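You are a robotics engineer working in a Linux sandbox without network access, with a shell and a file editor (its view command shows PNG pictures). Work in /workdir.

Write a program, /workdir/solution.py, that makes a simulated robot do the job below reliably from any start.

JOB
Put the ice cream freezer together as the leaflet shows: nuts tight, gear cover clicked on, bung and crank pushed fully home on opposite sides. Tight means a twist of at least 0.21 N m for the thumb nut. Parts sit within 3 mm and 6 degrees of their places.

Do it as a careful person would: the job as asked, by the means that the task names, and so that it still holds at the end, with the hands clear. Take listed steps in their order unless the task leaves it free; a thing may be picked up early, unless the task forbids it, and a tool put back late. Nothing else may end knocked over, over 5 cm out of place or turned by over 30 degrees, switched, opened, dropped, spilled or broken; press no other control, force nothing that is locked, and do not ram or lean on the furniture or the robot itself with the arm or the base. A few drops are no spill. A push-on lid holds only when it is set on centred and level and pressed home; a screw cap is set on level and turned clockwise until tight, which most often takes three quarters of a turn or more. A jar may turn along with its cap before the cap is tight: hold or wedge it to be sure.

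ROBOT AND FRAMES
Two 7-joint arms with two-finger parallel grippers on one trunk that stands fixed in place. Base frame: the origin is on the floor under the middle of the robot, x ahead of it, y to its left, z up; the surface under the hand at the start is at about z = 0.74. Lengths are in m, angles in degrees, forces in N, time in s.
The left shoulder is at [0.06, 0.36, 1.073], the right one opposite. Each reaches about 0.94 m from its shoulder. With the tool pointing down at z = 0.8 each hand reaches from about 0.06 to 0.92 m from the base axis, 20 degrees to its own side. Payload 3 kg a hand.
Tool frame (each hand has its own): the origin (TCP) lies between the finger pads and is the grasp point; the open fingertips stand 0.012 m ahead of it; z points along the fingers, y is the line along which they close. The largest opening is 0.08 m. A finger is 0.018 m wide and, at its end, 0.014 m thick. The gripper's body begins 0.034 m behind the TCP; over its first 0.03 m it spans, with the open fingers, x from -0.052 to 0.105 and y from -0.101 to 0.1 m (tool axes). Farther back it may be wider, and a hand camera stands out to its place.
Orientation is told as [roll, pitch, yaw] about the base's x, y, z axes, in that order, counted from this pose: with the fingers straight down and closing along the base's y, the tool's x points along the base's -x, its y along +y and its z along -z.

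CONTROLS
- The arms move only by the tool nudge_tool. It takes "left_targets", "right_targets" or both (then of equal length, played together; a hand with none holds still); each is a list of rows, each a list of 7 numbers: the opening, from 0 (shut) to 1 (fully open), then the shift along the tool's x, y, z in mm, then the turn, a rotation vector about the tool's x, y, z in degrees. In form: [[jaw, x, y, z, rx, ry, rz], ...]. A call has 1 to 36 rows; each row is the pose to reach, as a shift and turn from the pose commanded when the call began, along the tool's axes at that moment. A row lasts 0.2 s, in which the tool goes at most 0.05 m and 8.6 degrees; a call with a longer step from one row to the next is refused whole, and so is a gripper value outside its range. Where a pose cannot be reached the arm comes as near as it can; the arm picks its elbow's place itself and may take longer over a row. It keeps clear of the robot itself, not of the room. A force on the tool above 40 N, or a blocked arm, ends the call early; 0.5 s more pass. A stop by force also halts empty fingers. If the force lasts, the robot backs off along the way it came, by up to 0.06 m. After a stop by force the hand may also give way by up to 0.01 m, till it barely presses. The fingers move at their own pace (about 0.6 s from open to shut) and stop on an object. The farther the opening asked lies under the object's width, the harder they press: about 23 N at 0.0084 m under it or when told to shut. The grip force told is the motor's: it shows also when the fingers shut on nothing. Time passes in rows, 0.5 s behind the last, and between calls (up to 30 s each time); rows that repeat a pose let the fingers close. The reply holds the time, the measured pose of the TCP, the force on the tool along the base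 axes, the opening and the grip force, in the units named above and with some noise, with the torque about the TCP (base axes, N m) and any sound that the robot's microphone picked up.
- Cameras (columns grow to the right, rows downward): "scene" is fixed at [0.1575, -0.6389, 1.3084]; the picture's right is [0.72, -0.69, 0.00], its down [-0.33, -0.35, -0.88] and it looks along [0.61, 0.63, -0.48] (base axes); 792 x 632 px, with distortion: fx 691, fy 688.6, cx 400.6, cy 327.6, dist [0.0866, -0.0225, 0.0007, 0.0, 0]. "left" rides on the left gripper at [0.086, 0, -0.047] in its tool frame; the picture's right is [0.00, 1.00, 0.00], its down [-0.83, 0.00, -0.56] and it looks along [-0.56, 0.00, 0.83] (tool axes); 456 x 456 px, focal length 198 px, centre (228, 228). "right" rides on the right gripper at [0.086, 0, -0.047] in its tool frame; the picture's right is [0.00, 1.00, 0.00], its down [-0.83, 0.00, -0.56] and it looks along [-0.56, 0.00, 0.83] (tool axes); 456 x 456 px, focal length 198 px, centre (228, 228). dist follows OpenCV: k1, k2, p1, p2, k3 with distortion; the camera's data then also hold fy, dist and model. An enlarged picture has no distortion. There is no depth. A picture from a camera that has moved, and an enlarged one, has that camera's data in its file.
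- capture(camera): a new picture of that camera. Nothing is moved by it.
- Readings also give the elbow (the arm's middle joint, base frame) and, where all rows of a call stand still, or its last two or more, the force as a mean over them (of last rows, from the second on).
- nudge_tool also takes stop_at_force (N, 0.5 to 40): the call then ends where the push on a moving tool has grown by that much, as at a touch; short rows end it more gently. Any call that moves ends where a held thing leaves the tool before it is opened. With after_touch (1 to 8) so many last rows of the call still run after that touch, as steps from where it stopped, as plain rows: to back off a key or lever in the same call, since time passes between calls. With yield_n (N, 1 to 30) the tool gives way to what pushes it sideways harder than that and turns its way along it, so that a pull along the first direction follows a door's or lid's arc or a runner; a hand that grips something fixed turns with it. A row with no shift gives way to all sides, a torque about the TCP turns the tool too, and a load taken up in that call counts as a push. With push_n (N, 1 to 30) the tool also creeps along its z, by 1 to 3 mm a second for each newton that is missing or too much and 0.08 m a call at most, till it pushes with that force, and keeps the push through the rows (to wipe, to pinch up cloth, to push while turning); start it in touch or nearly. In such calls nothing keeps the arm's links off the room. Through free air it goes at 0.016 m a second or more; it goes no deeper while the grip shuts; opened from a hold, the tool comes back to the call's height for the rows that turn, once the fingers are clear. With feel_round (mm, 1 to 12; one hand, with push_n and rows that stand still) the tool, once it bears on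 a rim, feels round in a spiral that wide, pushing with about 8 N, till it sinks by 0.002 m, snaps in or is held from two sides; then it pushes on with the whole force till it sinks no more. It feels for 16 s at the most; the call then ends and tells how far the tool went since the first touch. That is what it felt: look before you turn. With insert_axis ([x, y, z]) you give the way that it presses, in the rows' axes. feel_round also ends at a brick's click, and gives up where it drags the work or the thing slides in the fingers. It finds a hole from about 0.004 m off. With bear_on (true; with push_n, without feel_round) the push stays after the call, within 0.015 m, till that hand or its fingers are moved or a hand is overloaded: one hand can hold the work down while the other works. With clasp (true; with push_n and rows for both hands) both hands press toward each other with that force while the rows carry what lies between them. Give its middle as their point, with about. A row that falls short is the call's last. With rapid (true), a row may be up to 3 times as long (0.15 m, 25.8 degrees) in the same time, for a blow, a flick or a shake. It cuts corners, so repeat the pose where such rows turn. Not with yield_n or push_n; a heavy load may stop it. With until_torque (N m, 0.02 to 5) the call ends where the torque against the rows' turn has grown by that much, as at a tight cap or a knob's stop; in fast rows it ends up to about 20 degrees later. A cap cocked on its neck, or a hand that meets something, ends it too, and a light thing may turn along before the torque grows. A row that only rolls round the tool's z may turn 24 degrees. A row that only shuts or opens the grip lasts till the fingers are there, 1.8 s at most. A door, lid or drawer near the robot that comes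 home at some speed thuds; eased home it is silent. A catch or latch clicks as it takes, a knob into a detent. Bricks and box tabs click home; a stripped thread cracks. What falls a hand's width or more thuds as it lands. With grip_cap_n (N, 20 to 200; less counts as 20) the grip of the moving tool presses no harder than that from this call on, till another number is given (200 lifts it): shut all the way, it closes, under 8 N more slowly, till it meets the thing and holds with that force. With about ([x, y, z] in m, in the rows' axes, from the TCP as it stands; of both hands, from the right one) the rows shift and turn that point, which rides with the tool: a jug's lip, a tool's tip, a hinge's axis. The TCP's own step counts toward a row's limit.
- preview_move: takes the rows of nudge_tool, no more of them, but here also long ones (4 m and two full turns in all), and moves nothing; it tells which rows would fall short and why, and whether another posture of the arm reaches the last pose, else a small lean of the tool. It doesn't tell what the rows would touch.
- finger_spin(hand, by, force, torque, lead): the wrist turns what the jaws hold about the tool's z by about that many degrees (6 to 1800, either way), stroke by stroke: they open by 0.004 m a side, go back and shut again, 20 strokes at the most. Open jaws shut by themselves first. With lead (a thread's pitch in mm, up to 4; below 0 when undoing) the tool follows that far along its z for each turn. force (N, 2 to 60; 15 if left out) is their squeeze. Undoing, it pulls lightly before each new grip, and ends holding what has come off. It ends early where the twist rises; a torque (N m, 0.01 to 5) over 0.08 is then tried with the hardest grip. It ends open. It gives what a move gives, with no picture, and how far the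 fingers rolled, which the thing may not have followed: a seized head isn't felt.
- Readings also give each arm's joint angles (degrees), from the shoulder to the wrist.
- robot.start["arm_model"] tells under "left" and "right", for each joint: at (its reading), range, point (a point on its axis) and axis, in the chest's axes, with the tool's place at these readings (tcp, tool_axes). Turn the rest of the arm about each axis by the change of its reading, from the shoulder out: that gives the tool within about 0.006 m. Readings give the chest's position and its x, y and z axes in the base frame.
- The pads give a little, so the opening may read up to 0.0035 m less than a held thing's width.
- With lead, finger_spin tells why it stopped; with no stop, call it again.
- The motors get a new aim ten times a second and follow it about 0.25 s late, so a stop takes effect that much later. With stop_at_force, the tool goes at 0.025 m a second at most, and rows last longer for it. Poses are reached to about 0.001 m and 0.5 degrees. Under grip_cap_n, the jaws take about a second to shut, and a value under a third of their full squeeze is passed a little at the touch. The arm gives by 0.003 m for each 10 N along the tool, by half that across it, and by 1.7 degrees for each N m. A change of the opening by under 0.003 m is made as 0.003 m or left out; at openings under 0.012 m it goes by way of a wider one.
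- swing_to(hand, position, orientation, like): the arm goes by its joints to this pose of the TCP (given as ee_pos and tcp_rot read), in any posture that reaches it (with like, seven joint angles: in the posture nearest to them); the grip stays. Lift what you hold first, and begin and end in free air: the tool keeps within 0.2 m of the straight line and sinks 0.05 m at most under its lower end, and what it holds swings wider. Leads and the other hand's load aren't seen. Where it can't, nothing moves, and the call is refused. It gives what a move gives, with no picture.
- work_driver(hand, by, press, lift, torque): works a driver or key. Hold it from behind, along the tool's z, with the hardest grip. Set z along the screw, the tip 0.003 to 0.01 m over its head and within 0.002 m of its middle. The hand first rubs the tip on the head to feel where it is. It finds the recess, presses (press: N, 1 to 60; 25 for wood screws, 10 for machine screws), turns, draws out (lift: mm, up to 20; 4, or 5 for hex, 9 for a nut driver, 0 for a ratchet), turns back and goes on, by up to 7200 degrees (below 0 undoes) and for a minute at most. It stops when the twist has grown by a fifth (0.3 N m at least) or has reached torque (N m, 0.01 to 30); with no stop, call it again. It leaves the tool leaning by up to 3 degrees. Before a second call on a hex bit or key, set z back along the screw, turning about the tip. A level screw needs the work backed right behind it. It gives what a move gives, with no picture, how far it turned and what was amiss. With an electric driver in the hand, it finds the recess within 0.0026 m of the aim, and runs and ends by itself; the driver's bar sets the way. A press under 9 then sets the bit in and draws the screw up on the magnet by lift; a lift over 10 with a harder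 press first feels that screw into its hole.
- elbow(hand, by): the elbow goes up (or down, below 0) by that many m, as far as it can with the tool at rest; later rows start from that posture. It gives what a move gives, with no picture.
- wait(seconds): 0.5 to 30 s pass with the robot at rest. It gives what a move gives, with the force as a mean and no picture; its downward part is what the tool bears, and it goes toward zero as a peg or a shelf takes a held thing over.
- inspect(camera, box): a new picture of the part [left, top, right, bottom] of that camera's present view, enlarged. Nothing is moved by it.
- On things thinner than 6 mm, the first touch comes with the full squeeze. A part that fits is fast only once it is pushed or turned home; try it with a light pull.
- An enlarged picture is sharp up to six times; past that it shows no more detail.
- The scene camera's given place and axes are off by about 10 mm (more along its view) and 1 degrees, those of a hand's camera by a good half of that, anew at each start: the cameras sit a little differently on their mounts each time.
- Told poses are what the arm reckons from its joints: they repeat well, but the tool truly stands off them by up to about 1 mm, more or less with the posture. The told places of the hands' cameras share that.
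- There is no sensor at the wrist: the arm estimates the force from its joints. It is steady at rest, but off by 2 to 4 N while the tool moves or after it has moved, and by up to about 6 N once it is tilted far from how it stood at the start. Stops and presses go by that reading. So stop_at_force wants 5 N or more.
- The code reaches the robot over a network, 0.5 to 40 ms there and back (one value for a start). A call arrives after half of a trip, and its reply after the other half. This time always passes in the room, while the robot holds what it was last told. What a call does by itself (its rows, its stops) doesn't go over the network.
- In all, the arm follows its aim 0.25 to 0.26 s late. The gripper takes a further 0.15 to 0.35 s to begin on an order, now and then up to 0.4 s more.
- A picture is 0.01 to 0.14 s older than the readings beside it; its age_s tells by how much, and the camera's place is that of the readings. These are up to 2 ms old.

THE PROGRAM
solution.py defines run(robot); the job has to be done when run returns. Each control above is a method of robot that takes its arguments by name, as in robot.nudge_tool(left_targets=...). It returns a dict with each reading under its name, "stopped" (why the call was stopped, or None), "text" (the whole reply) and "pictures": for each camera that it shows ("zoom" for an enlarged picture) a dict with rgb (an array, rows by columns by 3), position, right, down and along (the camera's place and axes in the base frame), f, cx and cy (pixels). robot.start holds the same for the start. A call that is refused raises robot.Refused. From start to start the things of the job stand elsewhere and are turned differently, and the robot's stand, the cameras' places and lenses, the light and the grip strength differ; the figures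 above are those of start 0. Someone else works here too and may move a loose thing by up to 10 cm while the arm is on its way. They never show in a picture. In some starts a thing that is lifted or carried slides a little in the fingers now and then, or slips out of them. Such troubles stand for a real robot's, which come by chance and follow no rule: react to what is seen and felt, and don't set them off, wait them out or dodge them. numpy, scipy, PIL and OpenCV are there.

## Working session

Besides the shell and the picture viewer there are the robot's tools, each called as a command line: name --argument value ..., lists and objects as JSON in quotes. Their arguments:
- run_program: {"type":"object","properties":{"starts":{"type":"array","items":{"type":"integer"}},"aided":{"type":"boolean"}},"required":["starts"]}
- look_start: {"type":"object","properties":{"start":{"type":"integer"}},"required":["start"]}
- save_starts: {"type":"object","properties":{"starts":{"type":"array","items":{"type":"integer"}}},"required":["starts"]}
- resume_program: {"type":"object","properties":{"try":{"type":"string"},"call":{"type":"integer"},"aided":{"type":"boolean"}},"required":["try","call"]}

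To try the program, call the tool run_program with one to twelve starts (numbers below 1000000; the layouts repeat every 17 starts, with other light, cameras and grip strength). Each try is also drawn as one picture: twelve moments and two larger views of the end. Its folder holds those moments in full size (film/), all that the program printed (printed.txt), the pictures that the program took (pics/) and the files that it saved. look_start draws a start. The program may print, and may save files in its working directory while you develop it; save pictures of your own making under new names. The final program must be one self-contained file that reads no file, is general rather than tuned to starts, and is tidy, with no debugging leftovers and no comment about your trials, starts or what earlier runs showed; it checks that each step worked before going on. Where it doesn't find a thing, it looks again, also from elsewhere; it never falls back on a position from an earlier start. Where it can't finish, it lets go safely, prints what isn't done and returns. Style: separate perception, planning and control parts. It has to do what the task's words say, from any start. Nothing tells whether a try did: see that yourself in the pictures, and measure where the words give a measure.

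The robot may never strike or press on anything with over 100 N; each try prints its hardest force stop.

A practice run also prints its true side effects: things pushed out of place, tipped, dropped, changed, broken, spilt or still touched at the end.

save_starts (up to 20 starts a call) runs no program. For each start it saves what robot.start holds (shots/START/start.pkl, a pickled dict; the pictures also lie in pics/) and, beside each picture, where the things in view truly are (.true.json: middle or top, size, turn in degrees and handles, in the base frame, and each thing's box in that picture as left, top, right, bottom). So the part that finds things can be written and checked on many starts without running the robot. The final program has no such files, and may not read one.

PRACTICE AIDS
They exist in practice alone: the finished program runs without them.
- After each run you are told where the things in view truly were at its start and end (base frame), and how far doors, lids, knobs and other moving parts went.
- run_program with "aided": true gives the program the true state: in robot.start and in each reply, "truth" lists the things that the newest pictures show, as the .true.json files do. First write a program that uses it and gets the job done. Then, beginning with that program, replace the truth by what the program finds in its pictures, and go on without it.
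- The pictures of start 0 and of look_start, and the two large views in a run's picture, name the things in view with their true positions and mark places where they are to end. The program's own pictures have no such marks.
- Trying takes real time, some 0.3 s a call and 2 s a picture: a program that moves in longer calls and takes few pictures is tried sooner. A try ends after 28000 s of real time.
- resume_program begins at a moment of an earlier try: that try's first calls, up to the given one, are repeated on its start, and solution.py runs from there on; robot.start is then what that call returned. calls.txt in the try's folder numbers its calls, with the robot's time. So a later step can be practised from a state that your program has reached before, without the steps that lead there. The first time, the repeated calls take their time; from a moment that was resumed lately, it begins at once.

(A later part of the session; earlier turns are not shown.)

```bash
cd /workdir/dev; cat p7_assembly.py
```

```text
# ----------------------------------------------------------------------------
# The job, step by step as the leaflet shows it
# ----------------------------------------------------------------------------

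BUNG_STATION = flat(0.695, 0.072, TABLE, -62)
BUILD_STATION = flat(0.672, 0.052, TABLE, -135)
FRAME_SEAT = 178.0
NUT_PITCH, NUT_OPENING, NUT_STROKE = 1.0 * MM, 0.036, 300.0
TIGHT, PUSH, PRESS = 0.28, 15.0, 32.0


@dataclass
class Brace:
    """Poses on the tub in which the open fingers of one hand take up a sideways push."""

    side: str
    tools: list
    opening: float


@dataclass
class Place:
    """Where a part goes, in the tub's frame, and how it gets there.

    It is lined up with its guide at the given distances from its seat, has surely gone in once it
    is nearer than engaged, and is let go no nearer than release.
    """

    position: tuple
    guide: str
    distances: tuple
    engaged: float
    release: float = -3 * MM
    way: np.ndarray = field(default_factory=lambda: -Z)
    station: np.ndarray = field(default_factory=lambda: BUILD_STATION)
    brace: Brace = None

    @property
    def pose(self):
        return pose(np.array(self.position) * MM)

    @property
    def sides(self):
        return [side for side in SIDES if not self.brace or side != self.brace.side]


AT_WALL = Brace("right", [tool_pose((0.096, 0, 0.155), 0, tilt) for tilt in (10, 0, -8)], 0.06)
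AT_HUB = Brace("left", [tool_pose((-0.046, 0, 0.195), 0, tilt) for tilt in (-12, -20)], 0.03)
PLACES = {
    "bung": Place((-SPOUT_END, 0, SPOUT_HEIGHT - 10), "tub", (0.035, 0.023), 0.012,
                  way=X, station=BUNG_STATION, brace=AT_WALL),
    "can": Place((0, 0, 14), "tub", (0.17,), 0.005),
    "dasher": Place((0, 0, 18), "can", (0.16,), 0.004),
    "lid": Place((0, 0, 146), "dasher", (0.076,), 0.008, 0.004),
    "frame": Place((0, 0, FRAME_SEAT), "tub", (0.045, 0.026), 0.004),
    "first nut": Place((0, STUD_SPAN, FRAME_SEAT + FRAME_PLATE), "first stud", (0.034, 0.02), 0.008),
    "second nut": Place((0, -STUD_SPAN, FRAME_SEAT + FRAME_PLATE), "second stud", (0.034, 0.02), 0.008),
    "gear": Place((0, 0, FRAME_SEAT + FRAME_PLATE), "dasher", (0.064,), 0.005, 0.001),
    "cover": Place((0, 0, FRAME_SEAT + 17), "frame", (0.03,), 0.006),
    "crank": Place((SOCKET_END, 0, FRAME_SEAT + SOCKET_HEIGHT), "frame", (0.056, 0.044), 0.021, 0.016,
                   way=-X, brace=AT_HUB),
}
ORDER = list(PLACES)


def turns_of(thing):
    """The turns about its axis that leave the part as it was."""
    return [turn(Z, angle) for angle in np.arange(0, 360, thing.period or 15)]


class Fitting:
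    """Plans how a part gets from the table to its seat."""

    def __init__(self, thing, seat, surroundings):
        place = PLACES[thing.name]
        back = -seat[:3, :3] @ place.way
        self.thing, self.grasps = thing, [grasp for grasp in usual_grasps(thing) if not grasp.makeshift]
        self.planner = GraspPlanner(self.grasps, surroundings, place.sides)
        self.goals = [moved(seat, back * max(place.release + 2 * MM, 0)) @ spin for spin in turns_of(thing)]
        self.approach = back * place.distances[0]

    def choose(self, start):
        return self.planner.choose(start, self.goals, self.approach)

    def from_table(self):
        """The way from where the part lies. The dasher cannot be stood up on the table, so it changes hands on its way."""
        thing = self.thing
        if not (thing.kind == "dasher" and thing.tumbled):
            return self.choose(thing.pose)
        return plan_handover(thing.pose, grasps_for(thing), self.grasps, self.planner.surroundings,
                             lambda planner: planner.choose(None, self.goals, self.approach))


class Assembly(Worker):
    """Puts the freezer together."""

    def __init__(self, robot):
        super().__init__(robot)
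        self.to_do = list(ORDER)

    def build(self):
        self.persist(self.survey, tries=3)
        first, second = self.scene["first nut"], self.scene["second nut"]
        if first.known and second.known and first.position[1] > second.position[1]:
            first.local, second.local = second.local, first.local
        while self.to_do:
            self.rig.clicks = 0
            self.persist(self.fit, self.scene[self.to_do[0]])
            self.to_do.pop(0)

    def fit(self, thing):
        place = PLACES[thing.name]
        self.find_lost()
        if thing.kind == "gear" and not self.engaged(thing):
            self.square_dasher()
        choice = None if self.engaged(thing) else self.plan(thing)
        if place.brace:
            self.brace(place)
        if choice:
            self.insert(thing, choice)
        self.secure(thing)
        if place.brace:
            self.stop_bracing(place)
        self.verify(thing)

    # Where the parts belong

    def seat_of(self, thing):
        """The part's pose once it is fitted, as its guide stands."""
        place = PLACES[thing.name]
        guide, seat = self.scene[place.guide], self.tub.pose @ place.pose
        if guide.kind == "stud":
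            return moved(seat, (guide.position - seat[:3, 3]) * (1, 1, 0))
        if guide is self.tub:
            return seat
        spin = heading(guide.local) if guide.period else 0
        return self.tub.pose @ flat(*guide.local[:2, 3], 0, spin) @ place.pose

    def way_in(self, thing):
        return self.tub.pose[:3, :3] @ PLACES[thing.name].way

    def short(self, thing):
        """How far the part is from its seat, along its way in."""
        return float((self.seat_of(thing)[:3, 3] - thing.position) @ self.way_in(thing))

    def aside(self, thing):
        """How far the part is from its way in."""
        return float(np.linalg.norm(np.cross(self.seat_of(thing)[:3, 3] - thing.position, self.way_in(thing))))

    def engaged(self, thing):
        return thing.carrier is self.tub and self.short(thing) < PLACES[thing.name].engaged and self.aside(thing) < 3.5 * MM

    # Getting ready

    def find_lost(self):
        for thing in self.scene.things.values():
            if not thing.known and not self.fell_into_place(thing):
                self.search(thing)

    def fell_into_place(self, thing):
        if thing.name != self.to_do[0] or thing not in self.last_seen:
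            return False
        seat = self.seat_of(thing)
        if np.linalg.norm(np.cross((self.last_seen[thing] - seat)[:3, 3], self.way_in(thing))) > 0.04:
            return False
        thing.put(seat, self.tub)
        if not self.review(thing):
            thing.put(None)
        return thing.known

    def solids(self, but, station):
        """The parts, but these, as they would stand with the tub at that station."""
        there = station @ inverse(self.tub.pose)
        return [(other.shape, there @ other.pose if self.tub in (other, other.carrier) else other.pose)
                for other in self.scene.known(but)]

    def foresee(self, thing):
        """The part's fitting as it will be in its turn, with the tub at its station."""
        place, before = PLACES[thing.name], [self.scene[name] for name in ORDER[:ORDER.index(thing.name)]]
        fitted = [(other.shape, place.station @ PLACES[other.name].pose) for other in before]
        return Fitting(thing, place.station @ place.pose, Surroundings(fitted + self.solids([thing, *before], place.station)))

    def tub_track(self, radius, stations):
        """Points on the table that lie within this radius of the tub's way to these stations."""
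        stations = [self.tub.pose] + stations
        way = [self.tub.pose] + [where for a, b in zip(stations, stations[1:]) for where in sweep(a, b, 0.02, 180)]
        circle = np.array([turn(Z, angle)[:3, 0] for angle in range(0, 360, 6)])
        return np.vstack([where[:3, 3] + share * radius * circle for where in way for share in (0.3, 0.65, 1)])

    def loose(self):
        """The parts that still lie on the table."""
        return [self.scene[name] for name in self.to_do if self.scene[name].known and self.scene[name].carrier is None]

    def in_tubs_way(self, station):
        track = cKDTree(self.tub_track(0.09, [station])[:, :2])
        return [thing for thing in self.loose() if track.query(thing.outline[:, :2])[0].min() < 0.008]

    def places_for(self, thing, wanted_room=0.05):
        taken = [apply(other.pose, other.shape.skin(6 * MM)[0]) for other in self.scene.known([thing])]
        taken.append(self.tub_track(0.12, [PLACES[name].station for name in self.to_do[:2]]))
        return free_places(thing, np.vstack(taken), wanted_room)

    def best_place(self, thing, planner, start, other_choice=None):
        """The way to a free place from which the part can be fitted in its turn, and where it hinders none before it."""
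        fitting = self.foresee(thing)
        if not planner.grasps or not fitting.choose(None):
            return None
        sooner = [self.foresee(other).choose(other.pose) for other in self.loose()[:self.loose().index(thing)]]
        options = []
        for place in self.places_for(thing)[::3]:
            goals = [thing.lying(*place, thing.yaw + angle) for angle in range(0, 360, 30)]
            for group in ([goal] for goal in goals) if thing.period else [goals]:
                if other_choice and other_choice.blocked_by(thing.shape, group[0]):
                    continue
                if (later := fitting.choose(group[0])) and (now := planner.choose(start, group)):
                    hindered = sum(choice.blocked_by(thing.shape, now.goal) for choice in sooner if choice)
                    options.append((later.cost + now.cost + 3 * hindered + 8 * detour(thing, place), now))
            if len(options) > (24 if thing.period else 8):
                break
        return min(options, key=lambda option: option[0])[1] if options else None

    def way_aside(self, thing, around, other_choice=None):
        """The way to a better place and into the part's usual rest, through both hands if need be; None if there is none."""
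        if thing.kind == "dasher":
            return None
        grasps = grasps_for(thing)
        planner = GraspPlanner([grasp for grasp in grasps if lowest(thing.lying(0, 0, 0) @ grasp.tool, grasp.opening) > 0], around)
        choice = planner.access(thing.pose) and self.best_place(thing, planner, thing.pose, other_choice)
        if choice or not thing.tumbled:
            return choice
        return plan_handover(thing.pose, grasps, usual_grasps(thing), around,
                             lambda taker: self.best_place(thing, taker, None, other_choice))

    def set_aside(self, thing, other_choice=None):
        """Moves a part to a better place; tells whether that was possible."""
        if choice := self.way_aside(thing, self.surroundings([thing]), other_choice):
            self.set_down(self.pick_up(thing, choice), choice.goal)
        return bool(choice)

    def lay_open(self, thing, choose):
        """Moves a tumbled part, lying as it does, to an open place where a choice can be made; tells whether it was moved."""
        start, around = thing.pose, self.surroundings([thing])
        planner = GraspPlanner(grasps_for(thing) if thing.tumbled else [], around)
        for place, yaw in itertools.product(self.places_for(thing, 0.15)[:16:8], range(0, 360, 60)):
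            if choice := planner.choose(start, [thing.lying(*place, yaw, moved(start, -TABLE * Z))]):
                thing.put(choice.goal)
                serves = choose(around)
                thing.put(start)
                if serves:
                    self.set_down(self.pick_up(thing, choice), choice.goal)
                    return True
        return False

    def make_room(self, thing, choose):
        """Moves the neighbours without which a choice can be made; tells whether any was moved."""
        neighbours = sorted(set(self.loose()) - {thing}, key=lambda other: np.linalg.norm(other.spot - thing.spot))
        for group in [[other] for other in neighbours] + [neighbours]:
            if choice := choose(self.surroundings([thing, *group])):
                if any(self.set_aside(other, choice) for other in group if choice.blocked_by(other.shape, other.pose)):
                    return True
        return False

    def shove_tub(self, thing):
        """Slides the tub away from a part that lies too near it; tells whether that was possible."""
        away = (self.tub.position - thing.spot) * (1, 1, 0)
        for distance, angle in itertools.product((0.05, 0.09, 0.13), (0, 35, -35, 70, -70)):
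            goal = moved(self.tub.pose, distance * apply(turn(Z, angle), unit(away)))
            if 0.63 < goal[0, 3] < 0.8 and set(self.in_tubs_way(goal)) <= {thing}:
                planner = GraspPlanner(grasps_for(thing), Surroundings(self.solids([thing], goal)))
                if planner.access(thing.pose):
                    self.slide_tub(goal)
                    return True
        return False

    def bring_tub(self, station):
        """Clears the tub's way and its station, and slides it there."""
        for name in self.to_do[:2]:
            for thing in self.in_tubs_way(PLACES[name].station):
                self.set_aside(thing)
        for thing in self.loose():
            if not self.foresee(thing).choose(thing.pose):
                self.set_aside(thing)
        self.slide_tub(station)

    def plan(self, thing):
        """The hand and the grasp for fitting the part, after moving what has to be moved."""
        def fitting(around):
            return Fitting(thing, self.seat_of(thing), around)

        def access(around):
            return GraspPlanner(grasps_for(thing), around).access(thing.pose)

        def any_way(around):
            return fitting(around).from_table() or self.way_aside(thing, around)

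        station = PLACES[thing.name].station
        for _ in range(5):
            distance, angle = apart(self.tub.pose, station)
            if distance > 0.03 or angle > 15:
                self.bring_tub(station)
            around = self.surroundings([thing])
            if choice := fitting(around).from_table():
                return choice
            if not fitting(around).choose(None):
                helped = self.make_room(thing, lambda others: fitting(others).choose(None))
            elif not access(around):
                helped = self.make_room(thing, access) or (self.shove_tub(thing) and self.set_aside(thing))
            else:
                helped = self.set_aside(thing) or self.lay_open(thing, any_way) or self.make_room(thing, any_way)
            if not helped:
                self.bring_tub(station)
        self.lose(thing)
        raise Trouble(f"no grasp serves for the {thing.name}")

    # Putting in

    def see_tub(self, views, reach=24 * MM):
        if not self.scene.track_tub(views, reach):
            raise self.lose(self.tub)

    def brace(self, place):
        """Sets open fingers against the far side, so that the tub cannot slide away under a push."""
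        brace, tub = place.brace, self.tub
        tools = [tub.pose @ moved(tool @ turn(Z, flip), 6 * MM * place.way) for tool in brace.tools for flip in (180, 0)]
        around = self.surroundings()
        hold = inverse(tub.pose) @ min(tools, key=lambda tool: tool_cost(brace.side, [tool], brace.opening, around))
        hand = self.reach([moved(tub.pose @ hold, 0.05 * Z)], brace.opening, [brace.side])
        self.see_tub(self.look(hand, tub.outline))
        if hand.move(tub.pose @ hold, stop_at_force=10):
            raise Trouble("the bracing hand met something")
        hand.move(tub.pose @ moved(hold, -9 * MM * place.way), step=0.002, stop_at_force=6)
        self.see_tub(self.look(hand, tub.outline), 8 * MM)
        self.bracing = hand

    def stop_bracing(self, place):
        hand, self.bracing = self.bracing, None
        hand.shift_by(8 * MM * self.tub.pose[:3, :3] @ place.way)
        hand.shift_by(0.07 * Z)

    def sight(self, hand, thing):
        """Measures the tub, the part's guide and the part in the hand in the same pictures."""
        guide, way = self.scene[PLACES[thing.name].guide], self.way_in(thing)
        ahead = thing.outline + way * min(self.short(thing), 0.04)
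        views = self.look(hand, self.tub.outline, np.vstack([thing.outline, ahead]))
        self.check_load(hand, views)
        if self.bracing:
            self.scene.track_tub(views, 0)
        else:
            self.see_tub(views, 8 * MM)
        if guide is not self.tub:
            self.scene.track_fitted(guide, views)

    def aim(self, thing, spin, distance):
        """The tool pose that holds the part this far short of its seat."""
        return moved(self.seat_of(thing) @ spin, -distance * self.way_in(thing)) @ inverse(thing.local)

    def line_up(self, hand, thing, spin):
        """Comes nearer in stages, at each measuring anew till the part has stayed put in the fingers."""
        for distance in PLACES[thing.name].distances:
            hand.move(self.aim(thing, spin, distance), step=0.006, stop_at_force=10)
            for _ in range(3):
                before = thing.local
                self.sight(hand, thing)
                slid, swung = apart(before, thing.local)
                if hand.move(self.aim(thing, spin, distance), step=0.006, angle=2, stop_at_force=10):
                    raise Trouble(f"the {thing.name} met something on its way")
                if slid < 3 * MM and swung < 3:
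                    break
            else:
                raise Trouble(f"the {thing.name} keeps sliding in the fingers")

    def push_in(self, hand, thing, spin):
        """Pushes the part toward its seat, stirring it where it catches; tells whether it went in."""
        place = PLACES[thing.name]
        if self.short(thing) > 0.05:
            hand.move(self.aim(thing, spin, 0.028), step=0.008, stop_at_force=10)
        for radius in (0, 1.3 * MM, 2.4 * MM):
            if radius:
                hand.stir(self.way_in(thing), radius)
            hand.move(self.aim(thing, spin, place.release), step=1.5 * MM, stop_at_force=PUSH)
            if self.short(thing) < place.engaged:
                return True
        return False

    def back_out(self, hand, thing):
        hand.shift_by(min(self.short(thing) - PLACES[thing.name].distances[0], 0) * self.way_in(thing), step=0.006)

    def insert(self, thing, choice):
        spin = pose(axes=(inverse(self.seat_of(thing)) @ choice.goal)[:3, :3])
        hand = self.pick_up(thing, choice)
        self.carry(hand, self.aim(thing, spin, PLACES[thing.name].distances[0]))
        for _ in range(3):
            self.line_up(hand, thing, spin)
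            if self.push_in(hand, thing, spin):
                away = -self.way_in(thing) if thing.kind == "bung" else None
                self.let_go(hand, choice.grasp.width + 0.014, self.tub, away, 0.04)
                return
            self.back_out(hand, thing)
        raise Trouble(f"the {thing.name} does not go in")

    # Making fast

    def secure(self, thing):
        if thing.kind == "nut":
            self.tighten(thing)
        elif thing.kind == "lid":
            self.press_home(thing, (0, 0, 28), [0], 0.016)
        elif thing.kind == "cover":
            self.press_home(thing, (0, 0, 41.5), [0, -15], 0.0)
            if not self.rig.clicks:
                raise Trouble("the cover did not click")
        elif thing.kind == "bung":
            self.press_home(thing, (-18, 0, 10), [38], 0.0)
        elif thing.kind == "crank":
            self.press_home(thing, (26, 0, 0), [8], 0.0)

    def press_home(self, thing, point, pitches, gap):
        """Pushes the part along its way in with the fingertips, at this point of it (mm)."""
        place, way, point = PLACES[thing.name], self.way_in(thing), apply(thing.pose, np.array(point) * MM)
        yaws = [heading(pose(axes=np.c_[-way, Y, Z]))] if place.brace else range(0, 360, 15)
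        tools = [tool_pose(point - 0.024 * way, yaw, pitch) @ turn(Z, flip) for yaw in yaws for pitch in pitches for flip in (0, 180)]
        hand = self.reach(tools, gap + 0.014, place.sides)
        hand.set_jaws(gap)
        pressed = hand.press(point, way, PRESS)
        hand.set_jaws(0.04)
        thing.put(pose(self.seat_of(thing)[:3, 3], thing.pose[:3, :3]), self.tub)
        if not pressed:
            raise Trouble(f"the {thing.name} could not be pressed home")

    def see_nut(self, hand, nut):
        if not self.scene.track_fitted(nut, self.look(hand, nut.outline), -Z):
            raise self.lose(nut)
        return nut.position

    def tighten(self, nut):
        """Turns the nut down its stud, stroke by stroke, till the fingers feel it hold."""
        hand = self.reach([tool_pose(nut.position + 0.04 * Z, yaw) for yaw in range(0, 360, 15)], NUT_OPENING)
        hand.roll(30 - hand.wound, NUT_OPENING)
        seen = self.see_nut(hand, nut)
        hand.roll(-180, NUT_OPENING)
        middle = (seen + self.see_nut(hand, nut)) / 2
        if hand.move(pose(middle + 0.016 * Z, upright(hand.pose)[:3, :3]), step=0.004, stop_at_force=10):
            raise Trouble(f"the hand met the {nut.name}")
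        for _ in range(12):
            hand.roll(-NUT_STROKE / 2 - hand.wound, NUT_OPENING)
            hand.roll(15, NUT_OPENING)
            hand.set_jaws(0.0)
            if (gap := hand.gap) < 0.02:
                raise self.lose(nut)
            stopped = hand.roll(NUT_STROKE - 15, 0.0, lead=NUT_PITCH, until_torque=TIGHT)
            if (stopped or abs(hand.gap - gap) > 0.4 * MM) and self.holds_fast(hand):
                nut.put(moved(nut.pose, -self.short(nut) * Z), self.tub)
                self.let_go(hand, 0.04)
                return
        raise Trouble(f"the {nut.name} does not get tight")

    @staticmethod
    def holds_fast(hand):
        """Turns on slowly; tells whether the nut stands still, so that its corners force the jaws apart."""
        if hand.wound > NUT_STROKE / 2 - 65:
            hand.roll(-90, NUT_OPENING)
        gaps = []
        for _ in range(10):
            hand.roll(7, 0.0, step=3.5)
            gaps.append(hand.gap)
            if gaps[-1] > min(gaps) + 0.9 * MM:
                return True
        return False

    def square_dasher(self):
        """Shuts the jaws on the dasher's square, which turns it back in line with the tub."""
        dasher = self.scene["dasher"]
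        dasher.put(self.tub.pose @ flat(*dasher.local[:3, 3], 90 * round(heading(dasher.local) / 90)), self.tub)
        hand = self.reach([tool_pose(apply(dasher.pose, 0.21 * Z), heading(dasher.pose) + angle) for angle in range(0, 360, 90)], 0.022)
        if hand.shift_by(-0.022 * Z, step=0.004, stop_at_force=10) or not hand.take_hold(7 * MM):
            raise Trouble("the dasher could not be turned in line")
        self.let_go(hand, 0.022)

    # Checking

    def review(self, thing):
        """Looks at a part on the tub with an empty hand; tells whether it shows there."""
        top = np.r_[thing.position[:2], thing.outline[:, 2].max()]
        hand = self.vantage(top, (0.17, 0.23))
        views = self.look(hand, self.tub.outline, thing.outline[thing.outline[:, 2] > top[2] - 0.05])
        self.see_tub(views)
        return self.scene.track_fitted(thing, views, self.way_in(thing))

    def verify(self, thing):
        if not self.review(thing):
            raise self.lose(thing)
        if self.short(thing) > 2.5 * MM or not self.engaged(thing):
            raise Trouble(f"the {thing.name} is not home")
        thing.landmark = thing.kind == "frame"


def run(robot):
    job = Assembly(robot)
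    try:
        job.build()
    except Trouble as trouble:
        print(f"Stopped: {trouble}. Not done: {', '.join(job.to_do)}.")
    else:
        print("The freezer is put together.")
    finally:
        job.withdraw()
```

```bash
cd /workdir/dev; cat p6_job.py; cat mock2.py
```

```text
# ----------------------------------------------------------------------------
# Skills: looking, travelling, picking up and setting down
# ----------------------------------------------------------------------------

LOOKOUTS = {
    "left": [tool_pose((0.60, 0.42, 1.12)), tool_pose((0.66, 0.30, 1.12), -70), tool_pose((0.66, 0.12, 1.12), 45, 10)],
    "right": [tool_pose((0.62, -0.32, 1.12)), tool_pose((0.66, -0.17, 1.12), 70), tool_pose((0.62, -0.02, 1.12), -45, 10)],
}
TABLE_MIDDLE = np.array([(0.62, -0.1, 0.8), (0.62, 0.26, 0.8), (0.9, -0.1, 0.9), (0.9, 0.26, 0.9)])


class Worker:
    """The robot's skills with the parts on the table."""

    def __init__(self, robot):
        self.rig, self.scene = Rig(robot), Scene()
        self.hands, self.bracing = self.rig.hands, None
        self.last_seen, self.picked_from, self.shunned = {}, {}, []

    @property
    def tub(self):
        return self.scene["tub"]

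    def other(self, hand):
        return self.hands[other_side(hand.side)]

    def load_of(self, hand):
        return next((thing for thing in self.scene.known() if thing.carrier is hand), None)

    def surroundings(self, but=(), hand=None):
        """The parts, but these and what they carry; with a hand, the other hand too. A lost tub counts where it last stood."""
        solids = [(thing.shape, thing.pose) for thing in self.scene.known(but) if thing.carrier not in but]
        if not self.tub.known and self.tub in self.last_seen:
            solids += [(piece.shape, self.last_seen[self.tub] @ local) for piece, local in self.scene.pieces(self.tub).items()]
        if hand:
            solids.append((hand_shape(round(self.other(hand).gap, 3)), self.other(hand).pose))
        return Surroundings(solids, self.shunned)

    # Travelling

    def travel(self, hand, goal):
        hand.raise_elbow()
        load = self.load_of(hand)
        around = self.surroundings([load] if load else [], hand)
        poses = Router(hand.side, hand.pose, goal, max(hand.gap, hand.opening), load, around).plan()
        if poses is None:
            self.shunned.append(goal)
            raise Trouble(f"no clear way for the {hand.side} hand")
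        brisk, gentle = split_at_descent(hand.pose, poses)
        hand.follow(brisk)
        if hand.follow(gentle, stop_at_force=15):
            raise Trouble(f"the {hand.side} hand was stopped on its way")

    def carry(self, hand, goal):
        """Travels with a load. A hand that is to lie flat turns over farther back, well away from the table's edge."""
        farther_back = goal @ shift(z=-0.12)
        if lean(goal @ DOWN) > 65 and Posture.of(hand.side, farther_back).possible():
            self.travel(hand, farther_back)
        self.travel(hand, goal)

    def park(self, hand):
        if hand is not self.bracing and apart(hand.pose, PARKED[hand.side])[0] > 0.02:
            self.travel(hand, PARKED[hand.side])

    def reach(self, tools, opening, sides=SIDES):
        """Brings a free hand to the handiest of these tool poses; gives that hand."""
        around, options = self.surroundings(), []
        for hand, tool in itertools.product((self.hands[side] for side in sides), tools):
            distance, angle = apart(hand.pose, tool)
            options.append((tool_cost(hand.side, [tool], opening, around) + 3 * distance + angle / 100, hand, tool))
        cost, hand, tool = min(options, key=lambda option: option[0])
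        if not np.isfinite(cost):
            raise NoRoom("no hand has room there")
        self.park(self.other(hand))
        hand.opening = opening
        self.travel(hand, tool)
        return hand

    # Looking

    def look(self, hand, *subjects):
        """One picture for each subject: the whole view for None, else enlarged round these points."""
        stance, views = self.rig.stance(hand.side), []
        camera = hand.pose @ CAMERA @ twist(self.scene.mounts[hand.side])
        for points in subjects:
            box = None if points is None else box_round(apply(inverse(camera), points))
            if points is None or box is not None:
                views.append(self.scene.view(self.rig.picture(hand.side, box), stance))
        return views

    def survey(self):
        """Finds the parts and calibrates both cameras on them."""
        self.scene = scene = Scene()
        wide, close = [], []
        for side, hand in self.hands.items():
            self.park(self.other(hand))
            for lookout in LOOKOUTS[side]:
                self.travel(hand, lookout)
                views = self.look(hand, None, TABLE_MIDDLE)
                wide.append(views[0])
                close += views[1:]
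        if not scene.find_tub(wide):
            raise Trouble("the tub was not found")
        for thing in scene.things.values():
            if not thing.known:
                self.find(thing, wide)
        if not scene.calibrate([thing for thing in scene.known() if thing.carrier is None], wide + close):
            raise Trouble("the cameras could not be calibrated")

    def find(self, thing, views):
        if thing.name != "dasher":
            return self.scene.find(thing, views, self.last_seen.get(thing))
        block = self.scene["block"]
        if not (block.known and self.scene.confirm(block, views)):
            self.scene.find(block, views)
        return self.scene.find_dasher(views)

    def lose(self, thing):
        """Forgets where a part is; gives the trouble that this means."""
        self.last_seen[thing] = thing.pose
        thing.put(None)
        return Trouble(f"the {thing.name} is not where it should be")

    def vantage(self, point, distances, unlike=()):
        """Brings a free hand to where its camera sees the point, otherwise than from these tool poses; gives that hand."""
        back = inverse(self.tub.pose)
        tools = [aimed_at(point, *way) for way in itertools.product(distances, range(0, 360, 15), (0, -20))]
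        tools = [tool for tool in tools if all(apart(tool, other)[1] > 70 for other in unlike)
                 and not self.tub.shape.hides(apply(back, [point]), (back @ tool @ CAMERA)[:3, 3]).any()]
        return self.reach(tools, 0.06)

    def examine(self, thing, place):
        """Looks closely at a place from two sides; tells whether the part lies there."""
        radius, views = thing.shape.ball()[1], []
        middle = np.r_[place, TABLE + radius / 2]
        for _ in range(2):
            earlier = [view.stance.tools[view.side] for view in views]
            hand = self.vantage(middle, (0.15 + 1.6 * radius, 0.22 + 1.6 * radius), earlier)
            views += self.look(hand, middle + 1.3 * radius * np.vstack([np.eye(3), -np.eye(3)]))
        return self.scene.identify(thing, views, place)

    def search(self, thing):
        """Looks for a part from one lookout after the other, and closely wherever something unknown shows."""
        near, views, examined = self.last_seen.get(thing, pose(TABLE_MIDDLE.mean(0)))[:2, 3], [], []
        for side in SIDES if near[1] > 0 else SIDES[::-1]:
            hand = self.hands[side]
            for lookout in sorted(LOOKOUTS[side], key=lambda tool: np.linalg.norm(tool[:2, 3] - near)):
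                self.park(self.other(hand))
                hand.opening = FULL_GAP
                self.travel(hand, lookout)
                views += self.look(hand, None)
                if len(views) < 2:
                    continue
                if thing.kind in ("tub", "can", "dasher") and self.find(thing, views):
                    return
                for place in self.scene.suspects(thing, views, near) if thing is not self.tub else []:
                    if all(np.linalg.norm(place - other) > 0.03 for other in examined):
                        examined.append(place)
                        with contextlib.suppress(NoRoom):
                            if self.examine(thing, place):
                                return
        raise Trouble(f"the {thing.name} was not found")

    # Picking up and setting down

    def grip(self, hand, thing, grasp):
        self.park(self.other(hand))
        hand.opening, out = grasp.opening, way_out(thing.pose @ grasp.tool)
        self.travel(hand, moved(thing.pose @ grasp.tool, HOVER * out))
        views = self.look(hand, thing.outline)
        if not (self.scene.track_fitted if thing.carrier is self.tub else self.scene.confirm)(thing, views):
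            raise self.lose(thing)
        if thing.kind == "dasher" and self.scene.swap_wings(views):
            raise Trouble("the dasher's wooden wings point the other way")
        hand.move(moved(thing.pose @ grasp.tool, 0.035 * out))
        if thing.carrier is not self.tub:
            self.picked_from[thing] = thing.pose, thing.carrier
        if not self.close_in(hand, thing, grasp, out):
            raise self.lose(thing)

    def close_in(self, hand, thing, grasp, out):
        """Goes the last bit to the part and shuts the jaws; tells whether they hold it, and backs off if not."""
        goal, opening = thing.pose @ grasp.tool, hand.opening
        stopped = hand.move(moved(goal, 0.008 * out), stop_at_force=10) or hand.move(goal, stop_at_force=10)
        if stopped or not hand.take_hold(grasp.width):
            self.let_go(hand, opening, way=out)
            return False
        seen = inverse(hand.pose) @ thing.pose
        thing.put(hand.pose @ shift(y=-apply(seen, grasp.tool[:3, 3])[1]) @ seen, hand)
        return True

    def let_go(self, hand, opening, carrier=None, way=None, distance=0.06):
        if load := self.load_of(hand):
            load.put(load.pose, carrier)
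        way = way_out(hand.pose) if way is None else way
        hand.set_jaws(opening)
        hand.shift_by(way * 0.015, step=0.008)
        hand.shift_by(way * (distance - 0.015))

    def check_load(self, hand, views=None):
        thing = self.load_of(hand)
        if not self.scene.track_load(thing, views or self.look(hand, thing.outline)):
            raise Trouble(f"the {thing.name} does not sit well in the hand")

    def pick_up(self, thing, choice):
        hand = self.hands[choice.side]
        if choice.giver:
            self.take_over(self.pick_up(thing, choice.giver), thing, choice)
        else:
            self.grip(hand, thing, choice.grasp)
            hand.shift_by(0.01 * Z, step=0.005)
            hand.shift_by(0.02 * Z, step=0.01)
        self.check_load(hand)
        return hand

    def take_over(self, giver, thing, choice):
        """Passes the part from this hand to the other one."""
        taker, grasp = self.other(giver), choice.grasp
        self.travel(giver, choice.giver.goal @ inverse(thing.local))
        taker.opening = min(grasp.width + PASSING_PLAY, FULL_GAP)
        self.travel(taker, thing.pose @ grasp.tool @ shift(z=-HOVER))
        self.check_load(giver, self.look(taker, thing.outline))
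        taker.move(thing.pose @ grasp.tool @ shift(z=-0.035))
        if not self.close_in(taker, thing, grasp, -taker.pose[:3, 2]):
            raise Trouble(f"the {thing.name} could not be passed on")
        self.picked_from[thing] = choice.goal, None
        self.let_go(giver, giver.gap + PASSING_PLAY, way=-giver.pose[:3, 2], distance=0.09)
        self.park(giver)

    def set_down(self, hand, where, carrier=None):
        thing = self.load_of(hand)
        tool = where @ inverse(thing.local)
        self.travel(hand, moved(tool, 0.025 * Z))
        hand.move(moved(tool, max(2 * MM - lowest(tool, hand.gap), -0.5 * MM) * Z), stop_at_force=8)
        self.let_go(hand, hand.gap + 0.02)
        thing.put(where, carrier)
        if not self.scene.confirm(thing, self.look(hand, thing.outline)):
            raise self.lose(thing)

    def slide_tub(self, goal):
        """Slides and turns the tub, held by its rim or by a lug."""
        tub = self.tub

        def cost(side, grasp):
            tools = [where @ grasp.tool for where in [tub.pose] + sweep(tub.pose, goal, 0.04, 20)]
            if np.ptp([Posture.of(side, tool).roll for tool in tools]) > 200:
                return np.inf
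            return (grasp.cost + 60 * drag_twist(tub.pose, goal, grasp.tool)
                    + tool_cost(side, tools[:1], grasp.opening, own) + tool_cost(side, tools, grasp.opening, around))

        for _ in range(4):
            distance, angle = apart(tub.pose, goal)
            if distance < 0.015 and angle < 7:
                return
            around = self.surroundings([tub])
            own = Surroundings([(lugs_shape() if piece is tub else piece.shape, piece.pose) for piece in self.scene.pieces(tub)])
            options = [(cost(side, grasp), side, grasp) for side in SIDES for grasp in usual_grasps(tub)]
            least, side, grasp = min(options, key=lambda option: option[0])
            if not np.isfinite(least):
                break
            hand = self.hands[side]
            self.grip(hand, tub, grasp)
            hold = inverse(tub.local)
            hand.follow([moved(where @ hold, 2 * MM * Z) for where in sweep(tub.pose, goal, 0.008, 3)] + [goal @ hold])
            self.let_go(hand, grasp.opening, distance=0.1)
            tub.put(tub.lying(*tub.position[:2], tub.yaw))
            if not self.scene.confirm(tub, self.look(hand, None), 0.028, 12):
                raise self.lose(tub)
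        raise Trouble("the tub could not be brought within reach")

    # Getting out of trouble

    def recover(self):
        """Frees both hands and takes them up: a load goes back to where it was picked up."""
        self.rig.act("wait", seconds=1)
        self.bracing = None
        for hand in self.hands.values():
            load = self.load_of(hand)
            if load and (hand.slipped or load is self.tub):
                self.lose(load)
            if not self.load_of(hand):
                hand.set_jaws(max(hand.opening, hand.gap + 0.012))
                if hand.pose[2, 3] < ABOVE_ALL - 0.01:
                    self.travel(hand, lifted(hand.side, hand.pose, ABOVE_ALL))
        for hand in self.hands.values():
            if load := self.load_of(hand):
                if not self.tub.known:
                    self.search(self.tub)
                self.park(self.other(hand))
                self.set_down(hand, *self.picked_from[load])

    def persist(self, task, *arguments, tries=8):
        """Does the task; after a trouble it frees the hands and starts the task again."""
        self.shunned = []
        for remaining in reversed(range(tries)):
            try:
                if remaining < tries - 1:
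                    self.recover()
                return task(*arguments)
            except Trouble:
                self.shunned += [hand.pose for hand in self.hands.values()]
                if not remaining:
                    raise

    def withdraw(self):
        """Lets go of everything, without dropping it, and takes the hands away."""
        with contextlib.suppress(Trouble):
            self.persist(self.recover, tries=2)
        for hand in self.hands.values():
            with contextlib.suppress(Trouble):
                if self.load_of(hand):
                    hand.move(moved(hand.pose, (TABLE - hand.pose[2, 3]) * Z), stop_at_force=8)
                    self.let_go(hand, hand.gap + 0.02)
                self.park(hand)
# dry run of righting: layout, part, rest index, seed
import sys
args=sys.argv[1:]; sys.argv=sys.argv[:1]; __name__='m'
exec(open('mock.py').read())
def scenario(k,name,ri,seed):
    global J
    LOG.clear(); R=Fake(); J=Assembly(R); J.closing=None; sc=J.scene; t=time.time()
    for n,T in layout(k).items():
        if n in sc.things: sc[n].put(T)
    sc['dasher'].put(sc['dasher'].pose,sc['block'])
    for h in J.hands.values(): J.park(h)
    sc['tub'].put(PLACES[name].station if name!='bung' else sc['tub'].pose)
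    for n in ORDER[:ORDER.index(name)]: sc[n].put(sc['tub'].pose@PLACES[n].pose,sc['tub']); J.to_do.pop(0)
    for n in ('first nut','second nut'):
        if n in J.to_do and name!='bung': sc[n].put(flat(*{'first nut':(.61,.22),'second nut':(.61,-.12)}[n],TABLE))
    th=sc[name]; rng=np.random.RandomState(seed*100+k); others=J.surroundings([th])
    for i in range(200):
        w=th.lying(*(th.spot[:2]+rng.normal(0,.03+i*.001,2)),rng.uniform(0,360),th.rests[ri]); o=apply(w,np.vstack(th.shape.hulls()))
        if others.room_for(th.shape,w)>.002 and o[:,0].min()>.53 and o[:,0].max()<.95: break
    th.put(w); where0=fmt(w); n=len(grasps_for(th))
    try: J.fit(th); res='ok'
    except Exception as e: res='FAIL %r %s'%(e,[f'{f.name}:{f.lineno}' for f in traceback.extract_tb(e.__traceback__)][-4:])
    print(f'{k}/{name}/{ri}/{seed} {where0} grasps {n}: {res} calls {R.n} {time.time()-t:.0f}s\n   ',' '.join(LOG))
    seen=set()
    for f in R.flags:
        if f[0] not in seen: seen.add(f[0]); print('    flag',*f)
    sys.stdout.flush()
for a in args:
    k,name,ri,seed=a.split('/'); scenario(int(k),name.replace('_',' '),int(ri),int(seed))
```

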